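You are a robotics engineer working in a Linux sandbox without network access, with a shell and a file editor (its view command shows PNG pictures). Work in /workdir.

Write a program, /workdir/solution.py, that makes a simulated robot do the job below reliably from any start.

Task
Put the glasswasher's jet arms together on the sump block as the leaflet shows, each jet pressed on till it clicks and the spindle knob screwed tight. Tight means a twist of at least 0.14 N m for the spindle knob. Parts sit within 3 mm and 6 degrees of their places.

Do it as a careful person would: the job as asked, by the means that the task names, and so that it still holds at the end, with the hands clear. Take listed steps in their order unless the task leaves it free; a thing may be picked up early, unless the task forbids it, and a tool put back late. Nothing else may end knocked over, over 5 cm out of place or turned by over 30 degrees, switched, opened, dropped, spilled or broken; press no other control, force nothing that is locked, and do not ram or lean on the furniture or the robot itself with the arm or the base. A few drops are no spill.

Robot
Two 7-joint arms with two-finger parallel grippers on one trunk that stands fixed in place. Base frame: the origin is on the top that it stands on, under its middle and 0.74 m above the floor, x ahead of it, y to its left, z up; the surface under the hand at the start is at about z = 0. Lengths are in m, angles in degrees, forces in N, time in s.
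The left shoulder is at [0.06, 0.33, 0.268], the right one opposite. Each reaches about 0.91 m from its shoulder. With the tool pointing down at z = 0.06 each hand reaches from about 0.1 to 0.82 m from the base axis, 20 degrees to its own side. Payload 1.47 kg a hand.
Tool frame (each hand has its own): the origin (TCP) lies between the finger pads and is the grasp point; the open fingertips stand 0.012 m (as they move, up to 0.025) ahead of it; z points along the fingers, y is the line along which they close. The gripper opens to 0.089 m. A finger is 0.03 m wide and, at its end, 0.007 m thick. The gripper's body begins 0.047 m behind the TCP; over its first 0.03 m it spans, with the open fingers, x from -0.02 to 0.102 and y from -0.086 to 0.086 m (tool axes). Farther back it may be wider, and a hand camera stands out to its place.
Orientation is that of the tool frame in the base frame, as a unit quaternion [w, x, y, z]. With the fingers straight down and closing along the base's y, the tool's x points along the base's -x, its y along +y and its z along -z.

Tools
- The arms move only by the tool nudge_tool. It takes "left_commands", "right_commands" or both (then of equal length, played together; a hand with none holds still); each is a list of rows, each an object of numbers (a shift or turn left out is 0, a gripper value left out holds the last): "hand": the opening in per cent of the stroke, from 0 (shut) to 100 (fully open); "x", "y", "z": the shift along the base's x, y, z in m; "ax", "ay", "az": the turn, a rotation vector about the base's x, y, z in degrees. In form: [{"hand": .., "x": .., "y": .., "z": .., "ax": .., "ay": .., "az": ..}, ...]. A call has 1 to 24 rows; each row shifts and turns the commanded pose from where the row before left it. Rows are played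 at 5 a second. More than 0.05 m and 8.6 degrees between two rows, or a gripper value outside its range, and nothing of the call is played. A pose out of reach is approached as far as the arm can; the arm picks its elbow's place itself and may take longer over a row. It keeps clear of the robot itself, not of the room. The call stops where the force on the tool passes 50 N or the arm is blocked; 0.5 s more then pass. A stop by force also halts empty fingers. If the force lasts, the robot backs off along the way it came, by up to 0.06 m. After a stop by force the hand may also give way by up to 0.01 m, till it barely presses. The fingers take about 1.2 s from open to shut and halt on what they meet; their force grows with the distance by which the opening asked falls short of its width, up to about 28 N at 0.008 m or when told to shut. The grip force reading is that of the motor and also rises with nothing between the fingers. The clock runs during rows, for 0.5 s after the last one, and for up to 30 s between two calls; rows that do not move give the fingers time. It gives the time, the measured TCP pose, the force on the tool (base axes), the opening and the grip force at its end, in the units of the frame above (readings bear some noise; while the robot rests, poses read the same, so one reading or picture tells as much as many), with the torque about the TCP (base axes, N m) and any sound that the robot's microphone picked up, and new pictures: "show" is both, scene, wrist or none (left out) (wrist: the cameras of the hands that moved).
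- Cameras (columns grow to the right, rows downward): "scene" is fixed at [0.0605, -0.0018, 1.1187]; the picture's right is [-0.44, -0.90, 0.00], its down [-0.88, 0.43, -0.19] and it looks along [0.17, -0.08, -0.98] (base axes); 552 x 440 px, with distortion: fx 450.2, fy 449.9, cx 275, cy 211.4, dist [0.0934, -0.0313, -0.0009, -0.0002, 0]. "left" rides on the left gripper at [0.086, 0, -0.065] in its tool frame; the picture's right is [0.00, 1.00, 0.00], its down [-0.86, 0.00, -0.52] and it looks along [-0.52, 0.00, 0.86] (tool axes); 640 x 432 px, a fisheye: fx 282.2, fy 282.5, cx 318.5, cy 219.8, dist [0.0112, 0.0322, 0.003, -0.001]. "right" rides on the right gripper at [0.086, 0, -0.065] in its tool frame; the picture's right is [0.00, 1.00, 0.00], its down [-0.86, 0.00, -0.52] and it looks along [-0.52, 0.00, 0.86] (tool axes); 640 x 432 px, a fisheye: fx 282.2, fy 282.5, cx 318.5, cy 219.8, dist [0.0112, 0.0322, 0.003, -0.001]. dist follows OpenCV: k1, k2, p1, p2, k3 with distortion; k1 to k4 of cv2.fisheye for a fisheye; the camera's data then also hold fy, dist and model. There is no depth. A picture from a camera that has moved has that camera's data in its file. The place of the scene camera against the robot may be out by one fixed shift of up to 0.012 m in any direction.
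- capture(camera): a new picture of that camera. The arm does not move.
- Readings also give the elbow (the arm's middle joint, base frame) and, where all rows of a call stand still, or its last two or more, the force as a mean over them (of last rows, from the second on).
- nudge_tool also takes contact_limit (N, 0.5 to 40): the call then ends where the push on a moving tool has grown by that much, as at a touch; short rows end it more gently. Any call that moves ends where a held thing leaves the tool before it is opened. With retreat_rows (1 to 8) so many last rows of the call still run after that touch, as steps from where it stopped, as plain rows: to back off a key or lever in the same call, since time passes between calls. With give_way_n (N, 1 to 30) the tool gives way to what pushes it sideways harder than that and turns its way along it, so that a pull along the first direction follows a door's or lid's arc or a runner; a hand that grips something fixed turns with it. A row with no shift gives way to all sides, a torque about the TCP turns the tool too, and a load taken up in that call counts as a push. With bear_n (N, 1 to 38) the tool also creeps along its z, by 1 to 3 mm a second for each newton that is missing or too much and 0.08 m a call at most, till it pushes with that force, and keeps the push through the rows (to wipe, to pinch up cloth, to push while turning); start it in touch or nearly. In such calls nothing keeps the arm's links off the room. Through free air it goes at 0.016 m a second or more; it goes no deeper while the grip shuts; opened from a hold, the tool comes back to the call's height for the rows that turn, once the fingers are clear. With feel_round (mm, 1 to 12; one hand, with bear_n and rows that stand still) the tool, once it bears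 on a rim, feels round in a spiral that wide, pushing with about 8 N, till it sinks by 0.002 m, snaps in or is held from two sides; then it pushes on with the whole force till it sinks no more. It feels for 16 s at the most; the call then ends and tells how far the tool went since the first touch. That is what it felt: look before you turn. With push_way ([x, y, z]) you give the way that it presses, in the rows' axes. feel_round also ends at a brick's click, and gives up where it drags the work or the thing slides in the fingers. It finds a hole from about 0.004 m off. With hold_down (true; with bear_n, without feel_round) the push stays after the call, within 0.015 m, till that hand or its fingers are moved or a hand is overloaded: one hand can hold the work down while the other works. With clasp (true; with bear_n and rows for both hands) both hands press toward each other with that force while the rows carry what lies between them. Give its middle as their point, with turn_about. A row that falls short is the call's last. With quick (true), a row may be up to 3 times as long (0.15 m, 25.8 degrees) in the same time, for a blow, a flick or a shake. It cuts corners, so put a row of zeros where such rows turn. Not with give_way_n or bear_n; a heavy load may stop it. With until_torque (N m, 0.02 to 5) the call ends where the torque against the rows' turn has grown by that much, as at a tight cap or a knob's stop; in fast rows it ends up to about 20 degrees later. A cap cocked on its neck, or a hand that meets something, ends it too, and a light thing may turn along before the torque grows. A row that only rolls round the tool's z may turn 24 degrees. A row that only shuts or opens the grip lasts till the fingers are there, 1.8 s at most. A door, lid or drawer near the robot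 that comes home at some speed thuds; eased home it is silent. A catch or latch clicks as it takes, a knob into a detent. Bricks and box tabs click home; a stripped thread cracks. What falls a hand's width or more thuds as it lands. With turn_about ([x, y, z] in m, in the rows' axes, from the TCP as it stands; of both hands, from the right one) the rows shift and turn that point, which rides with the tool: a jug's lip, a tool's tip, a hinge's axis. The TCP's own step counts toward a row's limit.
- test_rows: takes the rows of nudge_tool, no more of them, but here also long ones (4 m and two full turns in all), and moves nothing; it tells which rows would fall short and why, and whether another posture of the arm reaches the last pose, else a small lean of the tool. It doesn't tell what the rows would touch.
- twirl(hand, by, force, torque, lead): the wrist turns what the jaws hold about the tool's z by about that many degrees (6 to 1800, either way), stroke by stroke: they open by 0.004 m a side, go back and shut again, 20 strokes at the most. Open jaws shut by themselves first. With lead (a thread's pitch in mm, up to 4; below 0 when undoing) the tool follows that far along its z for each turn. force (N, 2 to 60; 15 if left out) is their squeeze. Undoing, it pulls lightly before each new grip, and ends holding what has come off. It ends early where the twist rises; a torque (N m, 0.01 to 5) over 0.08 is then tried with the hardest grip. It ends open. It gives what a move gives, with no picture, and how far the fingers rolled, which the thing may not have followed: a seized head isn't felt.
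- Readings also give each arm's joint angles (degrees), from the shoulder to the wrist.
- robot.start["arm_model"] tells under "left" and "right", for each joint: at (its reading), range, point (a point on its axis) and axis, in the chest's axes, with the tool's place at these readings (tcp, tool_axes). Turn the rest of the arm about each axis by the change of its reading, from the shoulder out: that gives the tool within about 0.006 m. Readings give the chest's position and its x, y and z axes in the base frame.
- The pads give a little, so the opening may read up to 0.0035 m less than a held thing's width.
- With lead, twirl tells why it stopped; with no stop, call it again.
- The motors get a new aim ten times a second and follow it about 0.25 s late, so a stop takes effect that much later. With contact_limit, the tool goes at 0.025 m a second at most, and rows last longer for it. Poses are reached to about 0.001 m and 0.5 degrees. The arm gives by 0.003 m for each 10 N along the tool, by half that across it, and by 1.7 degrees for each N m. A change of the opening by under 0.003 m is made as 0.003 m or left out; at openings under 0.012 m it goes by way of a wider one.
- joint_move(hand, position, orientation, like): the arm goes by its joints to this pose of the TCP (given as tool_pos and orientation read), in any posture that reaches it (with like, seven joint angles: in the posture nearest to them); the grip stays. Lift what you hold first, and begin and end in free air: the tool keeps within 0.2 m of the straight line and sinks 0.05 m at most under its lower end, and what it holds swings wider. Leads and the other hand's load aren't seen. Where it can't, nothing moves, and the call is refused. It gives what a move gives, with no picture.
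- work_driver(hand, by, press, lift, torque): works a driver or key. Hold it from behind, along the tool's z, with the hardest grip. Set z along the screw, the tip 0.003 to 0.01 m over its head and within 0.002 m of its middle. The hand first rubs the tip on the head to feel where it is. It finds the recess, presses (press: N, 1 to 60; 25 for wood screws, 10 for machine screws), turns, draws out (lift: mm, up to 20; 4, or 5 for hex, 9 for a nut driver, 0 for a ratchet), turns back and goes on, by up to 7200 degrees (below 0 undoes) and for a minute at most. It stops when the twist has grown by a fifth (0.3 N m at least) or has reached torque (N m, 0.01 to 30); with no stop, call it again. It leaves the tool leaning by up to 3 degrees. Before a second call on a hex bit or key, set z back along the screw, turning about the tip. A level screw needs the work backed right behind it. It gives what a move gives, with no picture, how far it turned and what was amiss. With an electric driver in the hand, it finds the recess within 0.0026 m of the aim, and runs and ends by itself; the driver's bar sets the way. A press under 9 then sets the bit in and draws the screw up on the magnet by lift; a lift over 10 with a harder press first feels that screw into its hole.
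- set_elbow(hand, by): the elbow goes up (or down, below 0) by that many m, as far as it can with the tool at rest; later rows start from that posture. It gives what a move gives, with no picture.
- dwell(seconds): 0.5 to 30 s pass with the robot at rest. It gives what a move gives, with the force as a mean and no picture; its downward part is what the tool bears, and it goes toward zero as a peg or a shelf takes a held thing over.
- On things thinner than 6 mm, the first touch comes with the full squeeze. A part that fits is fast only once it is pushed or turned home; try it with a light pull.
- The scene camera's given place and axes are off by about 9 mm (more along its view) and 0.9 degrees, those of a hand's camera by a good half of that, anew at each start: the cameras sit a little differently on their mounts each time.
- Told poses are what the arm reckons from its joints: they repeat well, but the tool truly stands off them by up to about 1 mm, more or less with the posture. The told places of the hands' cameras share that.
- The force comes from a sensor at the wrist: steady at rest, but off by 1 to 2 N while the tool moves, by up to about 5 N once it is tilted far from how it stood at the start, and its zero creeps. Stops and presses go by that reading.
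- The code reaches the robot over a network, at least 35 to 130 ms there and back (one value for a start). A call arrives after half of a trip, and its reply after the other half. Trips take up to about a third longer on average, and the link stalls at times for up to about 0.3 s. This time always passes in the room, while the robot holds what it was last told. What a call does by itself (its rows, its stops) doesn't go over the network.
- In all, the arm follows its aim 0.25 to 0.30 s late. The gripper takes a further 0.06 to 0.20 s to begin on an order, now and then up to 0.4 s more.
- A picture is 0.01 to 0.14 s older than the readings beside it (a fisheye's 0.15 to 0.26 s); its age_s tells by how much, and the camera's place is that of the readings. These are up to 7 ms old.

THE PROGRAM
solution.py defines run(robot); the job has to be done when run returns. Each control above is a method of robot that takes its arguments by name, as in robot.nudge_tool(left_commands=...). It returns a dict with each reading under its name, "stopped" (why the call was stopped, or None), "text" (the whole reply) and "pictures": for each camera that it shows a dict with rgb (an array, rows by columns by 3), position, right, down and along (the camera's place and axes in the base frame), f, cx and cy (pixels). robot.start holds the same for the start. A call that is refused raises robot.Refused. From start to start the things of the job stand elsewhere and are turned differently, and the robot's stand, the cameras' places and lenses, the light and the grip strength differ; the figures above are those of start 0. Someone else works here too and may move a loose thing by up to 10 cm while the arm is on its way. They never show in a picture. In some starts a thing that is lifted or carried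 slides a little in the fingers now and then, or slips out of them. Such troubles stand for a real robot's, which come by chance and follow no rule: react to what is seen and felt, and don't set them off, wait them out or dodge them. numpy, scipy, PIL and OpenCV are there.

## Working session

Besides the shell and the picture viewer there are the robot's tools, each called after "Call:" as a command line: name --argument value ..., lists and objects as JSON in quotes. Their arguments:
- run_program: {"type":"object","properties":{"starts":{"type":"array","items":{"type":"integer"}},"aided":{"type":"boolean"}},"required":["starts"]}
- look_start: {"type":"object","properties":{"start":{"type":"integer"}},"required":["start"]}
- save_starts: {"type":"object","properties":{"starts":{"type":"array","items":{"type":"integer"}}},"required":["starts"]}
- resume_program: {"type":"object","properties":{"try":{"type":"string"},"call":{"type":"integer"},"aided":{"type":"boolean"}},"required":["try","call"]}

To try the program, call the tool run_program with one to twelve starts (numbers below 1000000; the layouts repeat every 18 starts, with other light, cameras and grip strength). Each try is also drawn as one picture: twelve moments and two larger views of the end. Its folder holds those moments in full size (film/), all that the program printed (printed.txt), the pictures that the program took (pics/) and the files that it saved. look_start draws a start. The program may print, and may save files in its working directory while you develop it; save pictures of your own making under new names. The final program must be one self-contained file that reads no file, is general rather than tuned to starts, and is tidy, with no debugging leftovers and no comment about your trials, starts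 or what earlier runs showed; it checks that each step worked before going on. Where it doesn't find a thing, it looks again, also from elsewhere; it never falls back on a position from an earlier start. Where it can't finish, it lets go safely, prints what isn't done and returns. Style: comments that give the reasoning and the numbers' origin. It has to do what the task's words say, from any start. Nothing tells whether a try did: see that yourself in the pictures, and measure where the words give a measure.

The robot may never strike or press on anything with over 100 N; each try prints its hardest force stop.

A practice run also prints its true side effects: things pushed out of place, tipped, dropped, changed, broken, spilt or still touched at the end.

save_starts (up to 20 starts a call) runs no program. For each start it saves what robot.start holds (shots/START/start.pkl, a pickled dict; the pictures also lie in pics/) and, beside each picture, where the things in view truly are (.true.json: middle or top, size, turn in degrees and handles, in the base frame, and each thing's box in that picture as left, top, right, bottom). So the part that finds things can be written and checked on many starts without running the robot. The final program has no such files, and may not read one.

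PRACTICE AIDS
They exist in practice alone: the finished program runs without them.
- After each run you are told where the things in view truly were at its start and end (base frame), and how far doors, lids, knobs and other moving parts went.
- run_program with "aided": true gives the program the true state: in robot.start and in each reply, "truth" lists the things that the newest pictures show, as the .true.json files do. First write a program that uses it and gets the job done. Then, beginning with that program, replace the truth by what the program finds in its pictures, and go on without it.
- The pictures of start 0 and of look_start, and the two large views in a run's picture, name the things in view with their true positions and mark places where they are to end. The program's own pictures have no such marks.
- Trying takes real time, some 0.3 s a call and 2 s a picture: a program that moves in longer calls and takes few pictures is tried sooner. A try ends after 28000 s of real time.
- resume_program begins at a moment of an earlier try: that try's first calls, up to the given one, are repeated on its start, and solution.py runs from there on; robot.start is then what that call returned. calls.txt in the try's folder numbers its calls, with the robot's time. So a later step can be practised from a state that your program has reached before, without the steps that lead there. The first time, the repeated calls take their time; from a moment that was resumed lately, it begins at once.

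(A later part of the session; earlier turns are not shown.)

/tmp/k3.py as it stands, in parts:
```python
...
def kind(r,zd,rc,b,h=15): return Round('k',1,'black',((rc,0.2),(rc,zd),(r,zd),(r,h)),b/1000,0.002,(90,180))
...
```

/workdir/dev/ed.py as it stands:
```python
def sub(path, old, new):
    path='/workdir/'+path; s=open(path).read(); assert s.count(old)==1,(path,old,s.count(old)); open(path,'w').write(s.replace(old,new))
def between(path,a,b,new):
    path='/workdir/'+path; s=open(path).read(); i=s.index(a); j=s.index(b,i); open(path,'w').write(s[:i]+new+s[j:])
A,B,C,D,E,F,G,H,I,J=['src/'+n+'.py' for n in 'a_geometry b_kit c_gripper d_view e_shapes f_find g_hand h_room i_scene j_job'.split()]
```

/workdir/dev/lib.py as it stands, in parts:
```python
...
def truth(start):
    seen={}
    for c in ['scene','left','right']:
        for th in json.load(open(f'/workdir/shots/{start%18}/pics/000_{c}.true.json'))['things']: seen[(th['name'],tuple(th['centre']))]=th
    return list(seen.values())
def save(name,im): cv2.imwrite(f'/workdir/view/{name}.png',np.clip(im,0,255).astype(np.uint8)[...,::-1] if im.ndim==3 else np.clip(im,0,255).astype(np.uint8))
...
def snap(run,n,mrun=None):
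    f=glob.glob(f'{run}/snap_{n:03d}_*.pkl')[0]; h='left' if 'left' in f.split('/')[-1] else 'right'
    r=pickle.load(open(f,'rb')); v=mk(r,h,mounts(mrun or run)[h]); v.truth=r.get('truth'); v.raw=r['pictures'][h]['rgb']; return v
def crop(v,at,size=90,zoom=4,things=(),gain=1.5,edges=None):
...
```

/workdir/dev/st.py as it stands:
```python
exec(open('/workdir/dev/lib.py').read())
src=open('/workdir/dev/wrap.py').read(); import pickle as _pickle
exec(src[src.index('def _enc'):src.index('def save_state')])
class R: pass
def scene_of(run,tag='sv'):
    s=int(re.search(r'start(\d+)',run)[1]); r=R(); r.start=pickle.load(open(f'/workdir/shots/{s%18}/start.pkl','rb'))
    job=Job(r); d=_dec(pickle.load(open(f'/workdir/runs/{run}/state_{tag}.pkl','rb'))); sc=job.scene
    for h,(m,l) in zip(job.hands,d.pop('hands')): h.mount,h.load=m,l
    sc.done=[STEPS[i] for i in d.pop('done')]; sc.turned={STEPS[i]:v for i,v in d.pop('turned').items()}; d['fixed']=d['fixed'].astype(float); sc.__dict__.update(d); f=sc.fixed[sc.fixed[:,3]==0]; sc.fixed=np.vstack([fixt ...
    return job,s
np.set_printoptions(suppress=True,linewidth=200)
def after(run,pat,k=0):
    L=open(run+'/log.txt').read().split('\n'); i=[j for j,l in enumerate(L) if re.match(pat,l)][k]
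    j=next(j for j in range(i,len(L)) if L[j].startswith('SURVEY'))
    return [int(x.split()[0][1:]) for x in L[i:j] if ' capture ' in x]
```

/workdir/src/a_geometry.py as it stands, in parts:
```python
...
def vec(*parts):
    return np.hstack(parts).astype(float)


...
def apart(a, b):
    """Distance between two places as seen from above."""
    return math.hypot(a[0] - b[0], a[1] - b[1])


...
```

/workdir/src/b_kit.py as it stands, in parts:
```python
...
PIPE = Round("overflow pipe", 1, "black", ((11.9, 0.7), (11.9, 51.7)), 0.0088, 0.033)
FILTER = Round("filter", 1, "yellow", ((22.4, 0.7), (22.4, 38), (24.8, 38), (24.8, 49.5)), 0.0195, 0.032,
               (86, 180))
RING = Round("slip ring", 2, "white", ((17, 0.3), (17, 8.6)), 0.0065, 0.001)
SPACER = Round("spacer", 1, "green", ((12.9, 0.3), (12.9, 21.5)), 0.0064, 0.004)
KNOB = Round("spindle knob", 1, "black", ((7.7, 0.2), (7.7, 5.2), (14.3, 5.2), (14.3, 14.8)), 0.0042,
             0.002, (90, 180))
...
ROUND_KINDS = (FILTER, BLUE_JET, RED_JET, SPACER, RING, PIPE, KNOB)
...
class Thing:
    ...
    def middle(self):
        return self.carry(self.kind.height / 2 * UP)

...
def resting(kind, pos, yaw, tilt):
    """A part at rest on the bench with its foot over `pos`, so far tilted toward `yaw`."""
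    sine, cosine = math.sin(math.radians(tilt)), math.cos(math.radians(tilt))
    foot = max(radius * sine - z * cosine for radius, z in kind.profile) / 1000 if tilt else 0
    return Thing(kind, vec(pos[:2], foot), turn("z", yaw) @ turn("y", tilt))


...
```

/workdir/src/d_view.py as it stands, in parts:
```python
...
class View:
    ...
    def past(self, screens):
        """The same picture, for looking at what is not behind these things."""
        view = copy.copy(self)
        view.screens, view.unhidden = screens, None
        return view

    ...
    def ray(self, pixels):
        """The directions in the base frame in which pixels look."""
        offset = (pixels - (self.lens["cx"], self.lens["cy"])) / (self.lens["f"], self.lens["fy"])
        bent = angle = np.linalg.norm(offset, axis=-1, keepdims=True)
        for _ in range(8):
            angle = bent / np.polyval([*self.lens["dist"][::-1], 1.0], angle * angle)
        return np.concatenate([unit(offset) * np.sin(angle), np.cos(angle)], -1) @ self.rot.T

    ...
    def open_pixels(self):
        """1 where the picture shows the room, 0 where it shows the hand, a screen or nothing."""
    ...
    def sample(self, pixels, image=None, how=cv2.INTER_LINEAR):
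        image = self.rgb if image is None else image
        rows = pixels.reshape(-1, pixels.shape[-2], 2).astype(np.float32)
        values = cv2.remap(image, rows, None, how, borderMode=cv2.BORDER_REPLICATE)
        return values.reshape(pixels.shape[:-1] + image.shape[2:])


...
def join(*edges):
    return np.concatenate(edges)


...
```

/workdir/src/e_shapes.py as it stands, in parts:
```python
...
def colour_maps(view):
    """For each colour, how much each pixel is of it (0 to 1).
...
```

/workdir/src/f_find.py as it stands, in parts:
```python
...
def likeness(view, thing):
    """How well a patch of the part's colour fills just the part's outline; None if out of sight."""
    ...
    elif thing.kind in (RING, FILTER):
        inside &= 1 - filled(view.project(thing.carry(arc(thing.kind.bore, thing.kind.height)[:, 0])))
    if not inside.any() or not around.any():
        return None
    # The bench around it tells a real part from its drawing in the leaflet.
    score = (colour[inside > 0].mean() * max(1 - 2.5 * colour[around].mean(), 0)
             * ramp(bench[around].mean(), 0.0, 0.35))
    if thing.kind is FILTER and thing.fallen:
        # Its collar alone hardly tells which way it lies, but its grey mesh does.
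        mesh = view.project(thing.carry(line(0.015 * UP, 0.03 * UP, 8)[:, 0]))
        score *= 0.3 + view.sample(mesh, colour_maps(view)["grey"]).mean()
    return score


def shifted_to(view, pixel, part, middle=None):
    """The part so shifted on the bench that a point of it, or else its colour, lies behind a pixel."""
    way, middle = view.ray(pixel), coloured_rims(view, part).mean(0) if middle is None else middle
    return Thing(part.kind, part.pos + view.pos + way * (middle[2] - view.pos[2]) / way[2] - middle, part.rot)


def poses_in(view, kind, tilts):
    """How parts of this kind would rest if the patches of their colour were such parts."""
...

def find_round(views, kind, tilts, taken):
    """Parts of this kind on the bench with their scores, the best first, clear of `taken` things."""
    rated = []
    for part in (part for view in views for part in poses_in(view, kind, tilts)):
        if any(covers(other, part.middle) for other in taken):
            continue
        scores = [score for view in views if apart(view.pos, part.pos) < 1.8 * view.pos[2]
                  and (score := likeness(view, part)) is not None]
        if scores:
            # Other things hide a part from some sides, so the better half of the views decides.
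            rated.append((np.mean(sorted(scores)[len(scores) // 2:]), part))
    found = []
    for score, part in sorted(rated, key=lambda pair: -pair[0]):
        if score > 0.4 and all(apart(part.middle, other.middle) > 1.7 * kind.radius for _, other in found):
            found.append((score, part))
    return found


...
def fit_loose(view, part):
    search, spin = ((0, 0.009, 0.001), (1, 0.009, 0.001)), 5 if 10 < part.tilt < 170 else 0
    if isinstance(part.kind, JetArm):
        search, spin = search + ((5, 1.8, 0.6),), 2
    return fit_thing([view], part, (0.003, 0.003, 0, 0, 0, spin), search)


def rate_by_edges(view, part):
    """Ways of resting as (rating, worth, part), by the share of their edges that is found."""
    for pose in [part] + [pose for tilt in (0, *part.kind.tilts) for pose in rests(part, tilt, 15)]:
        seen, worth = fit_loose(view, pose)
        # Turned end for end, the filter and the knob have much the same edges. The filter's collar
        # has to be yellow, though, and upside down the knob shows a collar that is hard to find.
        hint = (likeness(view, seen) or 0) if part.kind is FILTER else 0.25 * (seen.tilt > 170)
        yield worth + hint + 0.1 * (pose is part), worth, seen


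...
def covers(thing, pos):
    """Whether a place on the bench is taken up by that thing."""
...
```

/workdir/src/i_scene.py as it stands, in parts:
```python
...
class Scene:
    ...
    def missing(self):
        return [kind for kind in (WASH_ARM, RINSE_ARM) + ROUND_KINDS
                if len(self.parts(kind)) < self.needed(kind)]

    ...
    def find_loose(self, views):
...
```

View /workdir/view/c9f.png

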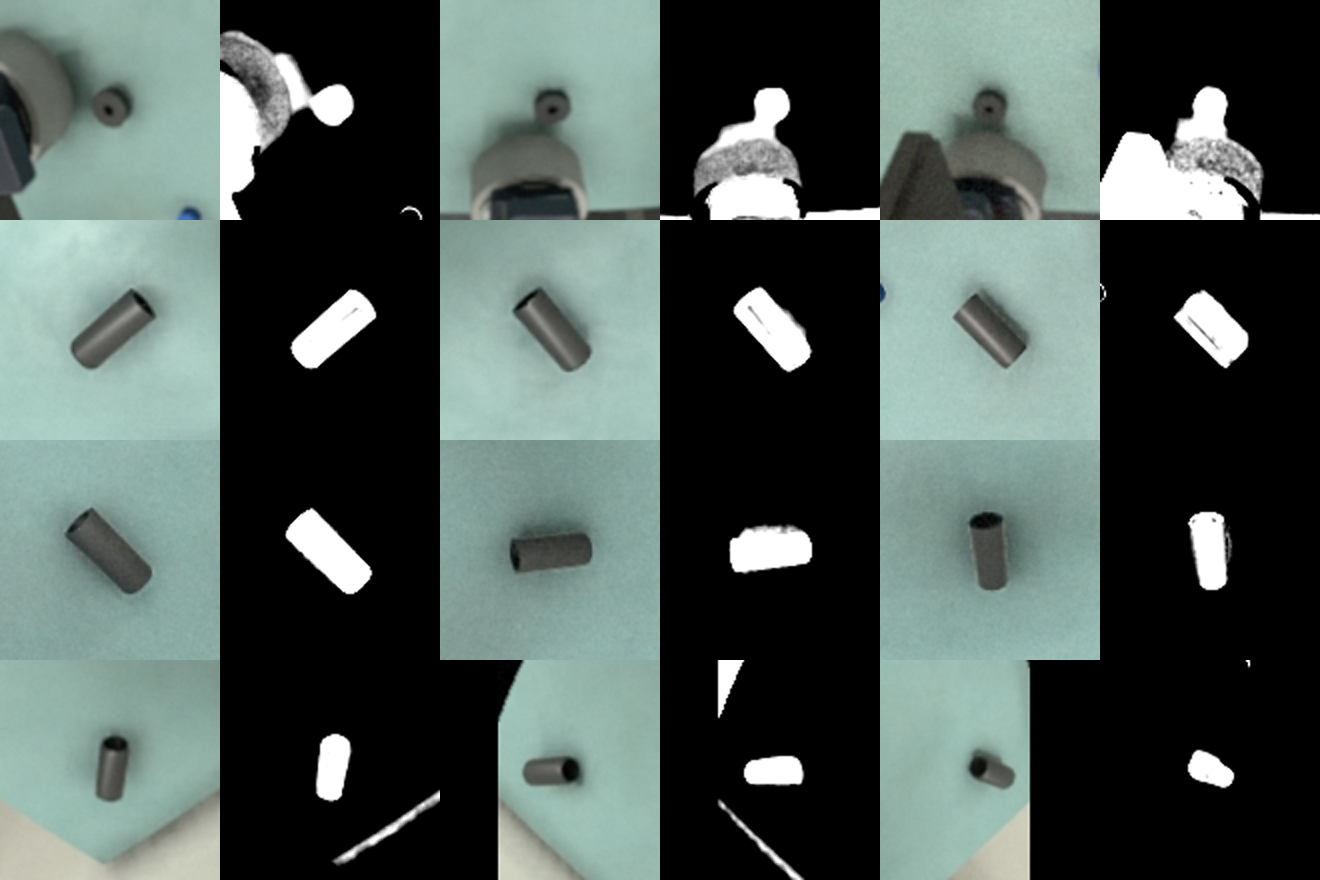

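```bash
cd /workdir && cat > dev/t_sv.py <<'E'
# t_sv.py PART: replays recorded surveys through find_loose and compares with the truth
exec(open('/workdir/dev/st.py').read())
cases=[(r,'CAL',0) for r in sorted(glob.glob('runs/032*')+glob.glob('runs/030*'))]
for r in sorted(glob.glob('runs/035*')):
    cases+=[(r,'DROPPED',k) for k in range(open(r+'/log.txt').read().count('DROPPED'))]
cases+=[('runs/035_start112','Trouble: the fingers did not close on the spindle',0)]
K={k.name:k for k in ROUND_KINDS}
_fr=find_round; scores={}
def find_round(*a):
    r=_fr(*a)
    for s,p in r: scores[p]=s
    return r
for ci,(run,pat,k) in enumerate(cases):
    if ci%2!=int(sys.argv[1]): continue
    job,s=scene_of(run.split('/')[1]); sc=job.scene
    if pat=='CAL':
        L=open(run+'/log.txt').read().split('SURVEY')[0]; ns=[int(n) for n in re.findall(r'#(\d+) capture',L)]
    else: ns=after(run,pat,k)
    views=[snap(run,n) for n in ns]; views=[v for v in views if v.pos[2]>0.3]
    T={}
    for v in views:
        for t in v.truth or []:
            if t['name'] in K and t['centre'][2]>-0.1: T[t['name'],tuple(np.round(t['centre'],2))]=t
    if not T: T={i:t for i,t in enumerate(truth(s)) if t['name'] in K} if pat=='CAL' else None
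    t0=time.time(); sc.find_loose([v.past([sc.block]) for v in views]); dt=time.time()-t0
    parts=[p for p in sc.loose if isinstance(p.kind,Round)]; out=[]
    if T is None: print(run[5:],k,'no truth',[(p.kind.name,p.middle[:2].round(3).tolist(),round(p.tilt),round(float(scores[p]),2)) for p in parts if p.fallen or scores[p]<0.6],[m.name for m in sc.missing()],'%.0fs'%dt,flush=True); continue
    low={}
    for t in T.values():
        m=[p for p in parts if p.kind.name==t['name'] and apart(p.middle,t['centre'])<0.014]
        if not m: out.append('MISS %s %s t%s'%(t['name'],t['centre'],t.get('tilt')))
        else:
            p=m[0]; tt=t.get('tilt',0); tt=0 if tt>170 and p.kind in (RING,SPACER,PIPE) else tt
            if tt>20 or p.fallen: out.append('%s t%s as t%.0f %.2f'%(t['name'],tt,p.tilt,scores[p]))
            else: low[t['name']]=min(low.get(t['name'],9),scores[p])
    for p in parts:
        if not any(p.kind.name==t['name'] and apart(p.middle,t['centre'])<0.014 for t in T.values()): out.append('FALSE %s %s t%.0f %.2f'%(p.kind.name,p.middle[:2].round(3),p.tilt,scores[p]))
    print(run[5:],k,len(views),' '.join('%s%.2f'%(n.split()[-1][:2],x) for n,x in low.items() if x<0.66),'|','; '.join(out),'%.0fs'%dt,flush=True)
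E
(python dev/t_sv.py 0 > /tmp/sv0.txt 2>&1 & python dev/t_sv.py 1 > /tmp/sv1.txt 2>&1; wait); sort /tmp/sv0.txt /tmp/sv1.txt | cut -c1-230
```

```text
030_start68 0 9 je0.65 |  5s
030_start69 0 9  |  5s
030_start70 0 9  |  5s
030_start72 0 9  |  5s
030_start73 0 9 je0.52 |  5s
030_start74 0 9  |  5s
030_start76 0 9  |  5s
030_start78 0 9 je0.65 |  5s
030_start79 0 9  |  5s
030_start82 0 9 je0.56 |  5s
030_start85 0 9 je0.61 |  5s
030_start89 0 9  |  5s
032_start100 0 9 je0.55 |  5s
032_start101 0 9 je0.60 |  5s
032_start102 0 9 je0.55 |  5s
032_start103 0 9  |  5s
032_start105 0 9  |  5s
032_start106 0 9 je0.60 |  5s
032_start93 0 9 je0.58 |  5s
032_start95 0 9 je0.50 |  5s
032_start98 0 9 je0.64 |  5s
032_start99 0 9 je0.63 |  5s
035_start107 0 no truth [] ['filter'] 10s
035_start107 1 no truth [] ['filter'] 10s
035_start107 2 no truth [] ['filter'] 9s
035_start107 3 no truth [] ['filter'] 10s
035_start107 4 no truth [] ['filter'] 9s
035_start108 0 9  | MISS overflow pipe [0.262, 0.04, 0.012] t90; FALSE overflow pipe [0.276 0.049] t0 0.55 5s
035_start108 1 9  | MISS overflow pipe [0.262, 0.04, 0.012] t90; FALSE overflow pipe [0.276 0.05 ] t0 0.55 5s
035_start108 2 9  | filter t87 as t86 0.59; MISS overflow pipe [0.262, 0.04, 0.012] t90; FALSE overflow pipe [0.276 0.05 ] t0 0.54 5s
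035_start108 3 9  | MISS overflow pipe [0.262, 0.04, 0.012] t90; FALSE overflow pipe [0.276 0.05 ] t0 0.55 5s
035_start108 4 9  | MISS overflow pipe [0.262, 0.04, 0.012] t90; FALSE overflow pipe [0.276 0.05 ] t0 0.55 5s
035_start109 0 9  | filter t87 as t86 1.02 6s
035_start109 1 9  | filter t87 as t86 0.96; FALSE spindle knob [0.737 0.632] t90 0.44 11s
035_start109 2 9  | filter t87 as t86 0.91; overflow pipe t90 as t90 0.95; FALSE spindle knob [0.735 0.628] t90 0.46 17s
035_start109 3 9  | filter t87 as t86 0.91; overflow pipe t90 as t90 0.97; red jet t88 as t0 0.87; FALSE spindle knob [0.74  0.635] t180 0.41 18s
035_start109 4 9  | filter t87 as t86 1.06; overflow pipe t90 as t90 0.96; FALSE spindle knob [0.74  0.636] t180 0.41 18s
035_start110 0 9  |  5s
035_start110 1 9  | MISS overflow pipe [0.316, -0.229, 0.032] t53; FALSE overflow pipe [ 0.331 -0.398] t0 0.40 5s
035_start110 2 17  | MISS overflow pipe [0.316, -0.229, 0.032] t53; spindle knob t180 as t0 0.93 28s
035_start110 3 17  | MISS overflow pipe [0.316, -0.229, 0.032] t53; spacer t90 as t0 0.87 30s
035_start110 4 17  | MISS overflow pipe [0.316, -0.229, 0.032] t53 31s
035_start111 0 9  |  5s
035_start111 1 no truth [] [] 5s
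035_start111 2 no truth [('overflow pipe', [0.473, 0.461], 0, 0.46)] [] 5s
035_start111 3 no truth [('overflow pipe', [0.474, 0.461], 0, 0.45), ('filter', [0.323, -0.384], 86, 1.03)] [] 6s
035_start111 4 no truth [('overflow pipe', [0.473, 0.46], 0, 0.46)] [] 5s
035_start112 0 9 je0.55 |  5s
035_start112 0 9 je0.56 | MISS spindle knob [0.09, -0.014, 0.008] t0; FALSE spindle knob [0.723 0.571] t90 0.43 11s
035_start112 1 9 je0.59 | MISS overflow pipe [0.302, -0.059, 0.012] t90; FALSE overflow pipe [ 0.304 -0.044] t0 0.45 5s
035_start112 2 9 je0.58 |  5s
035_start112 3 17 je0.58 | MISS filter [0.471, -0.05, 0.025] t180; MISS spindle knob [0.09, -0.014, 0.008] t0 24s
035_start113 0 9 je0.61 |  5s
035_start113 1 17  |  8s
035_start113 2 17  |  8s
035_start113 3 17  | overflow pipe t90 as t0 0.77 8s
035_start113 4 17  | overflow pipe t90 as t0 0.78; spindle knob t180 as t0 0.91 8s
035_start114 0 9 je0.65 |  5s
035_start114 1 9 je0.65 | spacer t90 as t0 0.82 5s
035_start114 2 9 je0.63 |  5s
035_start114 3 17  | MISS spindle knob [0.375, -0.292, 0.04] t0; FALSE spindle knob [0.725 0.575] t90 0.42 24s
035_start114 4 17  | MISS overflow pipe [0.046, -0.7, 0.012] t90; MISS spindle knob [0.375, -0.292, 0.04] t0; FALSE overflow pipe [ 0.058 -0.688] t0 0.87; FALSE spindle knob [ 0.737 -0.788] t0 0.47 7s
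```

```bash
cd /workdir && cat > /tmp/e7.py <<'E'
exec(open('/workdir/dev/ed.py').read())
between(F,"def poses_in(view, kind, tilts):","def find_round",'''def poses_in(view, kind, tilts):
    """How parts of this kind would rest if the patches of their colour were such parts."""
    mask = (colour_maps(view)[kind.colour] * view.open_pixels() > 0.5).astype(np.uint8)
    _, labels, boxes, middles = cv2.connectedComponentsWithStats(mask)
    depth = cv2.distanceTransform(mask, cv2.DIST_L2, 3)
    peaks = np.argwhere((depth == cv2.dilate(depth, np.ones((15, 15)))) & (depth > 3))
    poses = [resting(kind, (0, 0), yaw, tilt) for tilt in tilts
             for yaw in (range(0, 360, 20) if tilt % 180 else (0,))]

    def size(pixel, pixels):
        """The length on the bench of so many pixels, against the part's diameter."""
        way = view.ray(pixel)
        distance = (kind.height / 2 - view.pos[2]) / way[2] if way[2] < -0.3 else 0
        return pixels * distance / view.lens["f"] / (2 * kind.radius)

    longest = 1.6 * math.hypot(1, kind.height / (2 * kind.radius))
    spots = [(pixel, poses) for box, pixel in zip(boxes[1:], middles[1:])
             if 0.6 < size(pixel, max(box[2:4])) < longest]
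    # A part that has merged with a shadow or a neighbour still shows as a bulge of its own width.
    spots += [(vec(u, v), poses[:1]) for v, u in peaks if 0.7 < size(vec(u, v), 2 * depth[v, u]) < 1.4
              and size(vec(u, v), max(boxes[labels[v, u], 2:4])) > longest]
    return [shifted_to(view, pixel, shifted_to(view, pixel, part)) for pixel, parts in spots for part in parts]


''')
between(I,"        for fallen in (False, True):","            # The pipe and the knob",'''        # From afar most parts look alike standing and lying, and a close look settles it. The pipe
        # does not, so for it both ways are rated at once.
        for tilts in ({PIPE: (0, 90)}, {kind: kind.tilts for kind in ROUND_KINDS}):
            rated = [pair for kind in ROUND_KINDS if kind in self.missing()
                     for pair in find_round(views, kind, tilts.get(kind, (0,)), taken)]
''')
E
python /tmp/e7.py; cat > dev/t_c9g.py <<'E'
exec(open('/workdir/dev/st.py').read())
for run,pat,kind in (('runs/035_start112','DROPPED filter',FILTER),('runs/035_start107','DROPPED filter',FILTER),('runs/035_start112','Trouble: the fingers did not close on the spindle',KNOB)):
    job,s=scene_of(run.split('/')[1]); sc=job.scene
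    views=[snap(run,n) for n in after(run,pat)]; views=[v.past([sc.block]) for v in views if v.pos[2]>0.3]; best=[]; t=time.time()
    for v in views:
        for p in poses_in(v,kind,(0,)+kind.tilts):
            if covers(sc.leaflet,p.middle): continue
            sco=[x for w in views if apart(w.pos,p.pos)<1.8*w.pos[2] and (x:=likeness(w,p)) is not None]
            if sco: best.append((round(float(np.mean(sorted(sco)[len(sco)//2:])),2),p.middle.round(3).tolist(),round(p.yaw),round(p.tilt),len(sco)))
    print(run,len(best),sorted(best)[::-1][:4],[b for b in sorted(best)[::-1] if b[3]==180][:2],time.time()-t)
E
python dev/t_c9g.py; python - <<'E'
from PIL import Image
import glob
f=sorted(glob.glob('/workdir/runs/035_start107/film/*')); print(f[-3:]); 
im=Image.open('/workdir/runs/035_start107/film.png'); w,h=im.size; print(w,h); im.crop((0,int(h*0.58),w,h)).save('/workdir/view/c9g.png')
E
```

```text
runs/035_start112 159 [(0.37, [0.472, -0.056, 0.025], 0, 180, 8), (0.33, [0.475, -0.043, 0.025], 0, 180, 9), (0.3, [0.476, -0.058, 0.025], 0, 180, 8), (0.26, [0.469, -0.056, 0.025], 0, 180, 9)] [(0.37, [0.472, -0.056, 0.025], 0, 180, 8), (0.33, [0.475, -0.043, 0.025], 0, 180, 9)] 3.438530206680298
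runs/035_start107 140 [(0.24, [0.154, -0.22, 0.025], 0, 180, 7), (0.23, [0.155, -0.221, 0.025], 0, 180, 7), (0.2, [0.155, -0.218, 0.025], 0, 180, 7), (0.16, [0.158, -0.227, 0.025], 0, 180, 7)] [(0.24, [0.154, -0.22, 0.025], 0, 180, 7), (0.23, [0.155, -0.221, 0.025], 0, 180, 7)] 2.937734603881836
runs/035_start112 1385 [(0.72, [0.513, -0.537, 0.014], -200, 90, 2), (0.71, [0.515, -0.537, 0.014], 40, 90, 2), (0.71, [0.515, -0.537, 0.014], 20, 90, 2), (0.71, [0.503, -0.532, 0.014], -140, 90, 2)] [(0.55, [0.211, -0.472, 0.007], 0, 180, 5), (0.54, [0.207, -0.477, 0.007], 0, 180, 4)] 6.257619857788086
['/workdir/runs/035_start107/film/09_1054s.png', '/workdir/runs/035_start107/film/10_1299s.png', '/workdir/runs/035_start107/film/11_1457s.png']
1280 1000
```

View /workdir/view/c9g.png

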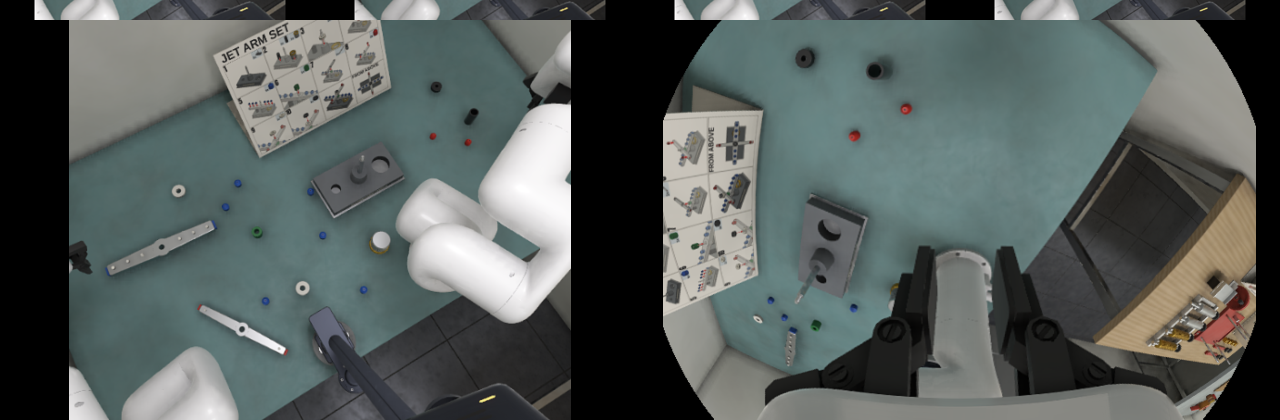

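```bash
cd /workdir && cat > /tmp/e8.py <<'E'
exec(open('/workdir/dev/ed.py').read())
sub(F,"""        # Its collar alone hardly tells which way it lies, but its grey mesh does.
""","""        # Little of its collar may show, so its grey mesh has to speak for it as well.
""")
sub(F,"score *= 0.3 + view.sample(mesh, colour_maps(view)[\"grey\"]).mean()","score *= 0.6 + 2 * view.sample(mesh, colour_maps(view)[\"grey\"]).mean()")
sub(F,"hint = (likeness(view, seen) or 0) if","hint = min(likeness(view, seen) or 0, 0.8) if")
E
python /tmp/e8.py; (python dev/t_sv.py 0 > /tmp/sv0.txt 2>&1 & python dev/t_sv.py 1 > /tmp/sv1.txt 2>&1; wait); sort /tmp/sv0.txt /tmp/sv1.txt | grep -v "|  [0-9]*s$" | cut -c1-230; grep -c . /tmp/sv?.txt; grep -h "^03[02]" /tmp/sv?.txt | awk '{print $NF}' | sort | uniq -c
```

```text
030_start85 0 9 je0.61 | overflow pipe t0 as t90 0.91 11s
032_start103 0 9  | overflow pipe t0 as t90 0.91 12s
032_start98 0 9 je0.64 | MISS overflow pipe [0.304, -0.361, 0.026] t0; MISS red jet [0.289, -0.413, 0.009] t0; FALSE overflow pipe [ 0.301 -0.38 ] t90 0.80 14s
035_start107 0 no truth [('filter', [0.154, -0.22], 180, 0.47)] [] 28s
035_start107 1 no truth [('filter', [0.154, -0.221], 180, 0.51)] [] 28s
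035_start107 2 no truth [('filter', [0.155, -0.22], 180, 0.46)] [] 27s
035_start107 3 no truth [('filter', [0.154, -0.222], 180, 0.57)] [] 27s
035_start107 4 no truth [('filter', [0.154, -0.222], 180, 0.62)] [] 28s
035_start108 0 9  | overflow pipe t90 as t90 0.97 12s
035_start108 1 9  | overflow pipe t90 as t90 0.97 13s
035_start108 2 9  | filter t87 as t86 1.18; overflow pipe t90 as t90 0.97 12s
035_start108 3 9  | overflow pipe t90 as t90 0.97 12s
035_start108 4 9  | overflow pipe t90 as t90 0.97 12s
035_start109 0 9  | filter t87 as t86 2.03 14s
035_start109 1 9  | filter t87 as t86 1.93; FALSE spindle knob [0.737 0.632] t90 0.44 18s
035_start109 2 9  | filter t87 as t86 1.81; overflow pipe t90 as t90 0.95; FALSE spindle knob [0.735 0.628] t90 0.46 18s
035_start109 3 9  | filter t87 as t86 1.82; overflow pipe t90 as t90 0.97; red jet t88 as t0 0.87; FALSE spindle knob [0.74  0.635] t180 0.41 18s
035_start109 4 9  | filter t87 as t86 2.12; overflow pipe t90 as t90 0.96; FALSE spindle knob [0.74  0.636] t180 0.41 19s
035_start110 1 9  | MISS overflow pipe [0.316, -0.229, 0.032] t53; FALSE overflow pipe [ 0.331 -0.398] t0 0.40 12s
035_start110 2 17  | MISS overflow pipe [0.316, -0.229, 0.032] t53; spindle knob t180 as t0 0.93 48s
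035_start110 3 17  | MISS overflow pipe [0.316, -0.229, 0.032] t53; spacer t90 as t0 0.87 53s
035_start110 4 17  | MISS overflow pipe [0.316, -0.229, 0.032] t53 51s
035_start111 1 no truth [] [] 13s
035_start111 2 no truth [('overflow pipe', [0.411, -0.057], 90, 0.76)] [] 13s
035_start111 3 no truth [('overflow pipe', [0.411, -0.058], 90, 0.75), ('filter', [0.323, -0.384], 86, 2.06)] [] 12s
035_start111 4 no truth [('overflow pipe', [0.411, -0.058], 90, 0.77)] [] 10s
035_start112 1 9 je0.59 | overflow pipe t90 as t90 0.86 12s
035_start112 3 17 je0.58 kn0.63 | filter t180 as t180 0.73 28s
035_start113 3 17  | overflow pipe t90 as t90 0.93 26s
035_start113 4 17  | overflow pipe t90 as t90 0.92; spindle knob t180 as t0 0.91 25s
035_start114 1 9 je0.65 | spacer t90 as t0 0.82 12s
035_start114 3 17  | MISS spindle knob [0.375, -0.292, 0.04] t0; FALSE spindle knob [0.725 0.575] t90 0.42 41s
035_start114 4 17  | overflow pipe t90 as t90 0.93; MISS spindle knob [0.375, -0.292, 0.04] t0; FALSE spindle knob [ 0.737 -0.788] t0 0.47 24s
/tmp/sv0.txt:31
/tmp/sv1.txt:31
      1 11s
      7 12s
     10 13s
      4 14s
```

```bash
cd /workdir && cat > /tmp/e9.py <<'E'
exec(open('/workdir/dev/ed.py').read())
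between(I,"        # From afar most parts look alike","            # The pipe and the knob",'''        # What clearly matches a standing part is taken for one, till a close look tells otherwise.
        for least, fallen in ((0.5, False), (0.4, True)):
            rated = [pair for kind in ROUND_KINDS if kind in self.missing()
                     for pair in find_round(views, kind, (0,) + kind.tilts * fallen, taken, least)]
''')
sub(F,"def find_round(views, kind, tilts, taken):","def find_round(views, kind, tilts, taken, least):")
sub(F,"if score > 0.4 and all(apart","if score > least and all(apart")
sub(F,"""    search, spin = ((0, 0.009, 0.001), (1, 0.009, 0.001)), 5 if 10 < part.tilt < 170 else 0
""","""    # From afar, a tall part that lies may have passed for a standing one a third of its height away.
    span = max(0.009, part.kind.height / 3 * part.fallen)
    search, spin = ((0, span, 0.001), (1, span, 0.001)), 5 if 10 < part.tilt < 170 else 0
""")
E
python /tmp/e9.py; cat > dev/t_fa.py <<'E'
# replays the close looks of the drop experiment
exec(open('/workdir/dev/st.py').read())
K={k.name:k for k in ROUND_KINDS}
for run in sorted(glob.glob(sys.argv[1])):
    L=open(run+'/log.txt').read().split('\n'); seen=set()
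    for i,l in enumerate(L):
        m=re.match(r'PICK (%s) \w+ \[(.*?)\] tilt (\d+) yaw (-?\d+)'%sys.argv[2],l)
        if m:
            n=next(int(x.split()[0][1:]) for x in L[i:] if ' capture ' in x); v=snap(run,n); pos=np.array(m[2].split(),float); key=(m[1],m[3],*pos.round(2))
            if key in seen: continue
            seen.add(key); p=resting(K[m[1]],pos,int(m[4])-180,int(m[3])); t=time.time()
            r=sorted(rate_by_edges(v,p),key=lambda e:-e[0]); o=next(e for e in r if abs(e[2].tilt-r[0][2].tilt)>10); b=r[0][2]
            T=[(t['centre'],t.get('yaw'),t.get('tilt')) for t in v.truth or [] if t['name']==m[1]]
            print(run[-3:],n,m[1][:6],'as t%s -> t%d %.2f/%.2f vs t%d %.2f'%(m[3],b.tilt,r[0][0],r[0][1],o[2].tilt,o[0]),b.middle.round(3),T,'%.0fs'%(time.time()-t),flush=True)
E
python dev/t_fa.py 'runs/035*' 'overflow pipe' > /tmp/a.txt & python dev/t_fa.py 'runs/035*' 'spindle knob' > /tmp/b.txt; wait; cat /tmp/a.txt; grep -v "as t0 -> t0 0.[6-9]" /tmp/b.txt
```

```text
108 46 overfl as t0 -> t0 0.85/0.75 vs t89 0.41 [ 0.207 -0.087  0.026] [([0.207, -0.087, 0.026], 68.0, 0)] 2s
108 105 overfl as t0 -> t0 0.79/0.69 vs t89 0.41 [0.15  0.03  0.026] [([0.15, 0.03, 0.026], 61.0, 0)] 2s
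108 161 overfl as t0 -> t89 0.78/0.78 vs t0 0.29 [0.262 0.04  0.012] [([0.262, 0.04, 0.012], 129.0, 90)] 2s
110 178 overfl as t0 -> t0 0.88/0.78 vs t89 0.44 [ 0.419 -0.435  0.026] [([0.419, -0.435, 0.026], 52.0, 0)] 2s
110 232 overfl as t0 -> t89 0.51/0.51 vs t0 0.29 [ 0.329 -0.412  0.012] [([0.316, -0.229, 0.032], 76.0, 53)] 2s
111 329 overfl as t0 -> t0 0.69/0.59 vs t89 0.38 [ 0.426 -0.184  0.026] [] 2s
111 385 overfl as t0 -> t89 0.33/0.33 vs t0 0.25 [0.486 0.468 0.012] [] 2s
112 121 overfl as t0 -> t0 0.77/0.67 vs t89 0.42 [ 0.301 -0.074  0.026] [([0.3, -0.074, 0.026], 4.0, 0)] 2s
112 175 overfl as t0 -> t89 0.59/0.59 vs t0 0.30 [ 0.303 -0.057  0.012] [([0.302, -0.059, 0.012], -5.0, 90)] 2s
112 277 overfl as t90 -> t89 0.75/0.65 vs t0 0.20 [ 0.302 -0.058  0.012] [([0.302, -0.059, 0.012], -5.0, 90)] 2s
112 295 overfl as t0 -> t0 0.98/0.88 vs t89 0.42 [0.54  0.238 0.026] [([0.539, 0.238, 0.026], -26.0, 0)] 2s
113 536 overfl as t0 -> t0 0.85/0.75 vs t89 0.41 [ 0.339 -0.383  0.026] [([0.339, -0.383, 0.026], -179.0, 0)] 2s
113 626 overfl as t0 -> t89 0.49/0.49 vs t0 0.25 [ 0.374 -0.583  0.012] [([0.372, -0.583, 0.012], -172.0, 90)] 2s
114 595 overfl as t0 -> t0 0.84/0.74 vs t89 0.31 [ 0.218 -0.581  0.026] [([0.217, -0.581, 0.026], -107.0, 0)] 2s
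114 685 overfl as t0 -> t89 0.47/0.47 vs t0 0.19 [ 0.045 -0.701  0.012] [([0.046, -0.7, 0.012], -51.0, 90)] 2s
107 369 spindl as t0 -> t180 0.89/0.64 vs t89 0.55 [ 0.418 -0.245  0.007] [] 1s
107 376 spindl as t180 -> t180 1.06/0.71 vs t0 0.72 [ 0.417 -0.245  0.007] [] 1s
107 394 spindl as t90 -> t180 0.99/0.74 vs t89 0.45 [ 0.458 -0.619  0.007] [] 1s
107 401 spindl as t180 -> t180 1.14/0.79 vs t0 0.71 [ 0.458 -0.619  0.007] [] 1s
107 486 spindl as t0 -> t180 0.84/0.59 vs t0 0.77 [ 0.51  -0.555  0.007] [] 1s
107 493 spindl as t180 -> t180 1.00/0.65 vs t0 0.67 [ 0.51  -0.555  0.007] [] 1s
107 512 spindl as t180 -> t180 1.15/0.80 vs t0 0.66 [ 0.18  -0.03   0.007] [] 1s
107 597 spindl as t90 -> t89 0.37/0.27 vs t180 0.35 [ 0.714 -0.008  0.014] [] 1s
110 480 spindl as t0 -> t180 0.90/0.65 vs t0 0.79 [ 0.36  -0.534  0.007] [([0.359, -0.535, 0.008], 43.0, 180)] 1s
110 487 spindl as t180 -> t180 1.00/0.65 vs t0 0.71 [ 0.36  -0.534  0.007] [([0.359, -0.535, 0.008], 43.0, 180)] 1s
110 505 spindl as t180 -> t180 1.06/0.71 vs t0 0.63 [ 0.42  -0.48   0.007] [([0.42, -0.481, 0.008], 14.0, 180)] 1s
110 523 spindl as t90 -> t180 0.59/0.34 vs t89 0.56 [ 0.52  -0.54   0.007] [([0.509, -0.523, 0.008], 66.0, 0)] 1s
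111 185 spindl as t0 -> t180 0.98/0.73 vs t0 0.62 [ 0.48  -0.187  0.007] [] 1s
111 192 spindl as t180 -> t180 1.07/0.72 vs t89 0.50 [ 0.48  -0.187  0.007] [] 1s
111 211 spindl as t180 -> t180 1.07/0.72 vs t0 0.63 [0.479 0.48  0.007] [] 1s
111 262 spindl as t0 -> t179 0.84/0.59 vs t0 0.71 [0.397 0.478 0.007] [] 1s
111 269 spindl as t180 -> t180 1.06/0.71 vs t0 0.70 [0.397 0.477 0.007] [] 1s
111 287 spindl as t90 -> t89 0.98/0.88 vs t0 0.45 [0.453 0.455 0.014] [] 1s
113 889 spindl as t0 -> t180 0.97/0.72 vs t0 0.68 [ 0.066 -0.632  0.007] [([0.066, -0.632, 0.008], -71.0, 180)] 1s
113 896 spindl as t180 -> t180 1.08/0.73 vs t0 0.70 [ 0.066 -0.632  0.007] [([0.066, -0.632, 0.008], -71.0, 180)] 1s
113 915 spindl as t90 -> t179 0.58/0.33 vs t89 0.48 [0.275 0.12  0.007] [([0.28, 0.101, 0.008], 14.0, 0)] 1s
114 501 spindl as t0 -> t180 0.65/0.40 vs t0 0.42 [ 0.124 -0.265  0.007] [([0.375, -0.292, 0.04], 135.0, 0)] 1s
114 514 spindl as t180 -> t180 0.73/0.38 vs t89 0.46 [ 0.125 -0.262  0.007] [([0.375, -0.292, 0.04], 135.0, 0)] 1s
```

```bash
cd /workdir && ls && wc -l src/* && ls runs | tail -30 && cat dev/build.sh
```

```text
__pycache__
dev
pics
runs
shots
solution.py
src
src_bak2
src_bak3
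src_bak4
src_bak5
src_bak6
src_bak7
start0
view
    69 src/a_geometry.py
   142 src/b_kit.py
    46 src/c_gripper.py
   219 src/d_view.py
   144 src/e_shapes.py
   308 src/f_find.py
   202 src/g_hand.py
   216 src/h_room.py
   266 src/i_scene.py
   499 src/j_job.py
  2111 total
031_start36
031_start37
031_start38
031_start39
031_start40
031_start41
031_start42
031_start43
031_start44
031_start45
032_start100
032_start101
032_start102
032_start103
032_start105
032_start106
032_start93
032_start95
032_start98
032_start99
033_start95
034_start105
035_start107
035_start108
035_start109
035_start110
035_start111
035_start112
035_start113
035_start114
#!/bin/bash
# build.sh [extra dev files]: concatenates the sources (and dev files) into solution.py
cd /workdir; cat src/*.py "$@" > solution.py; python -m py_compile solution.py && wc -l solution.py
```

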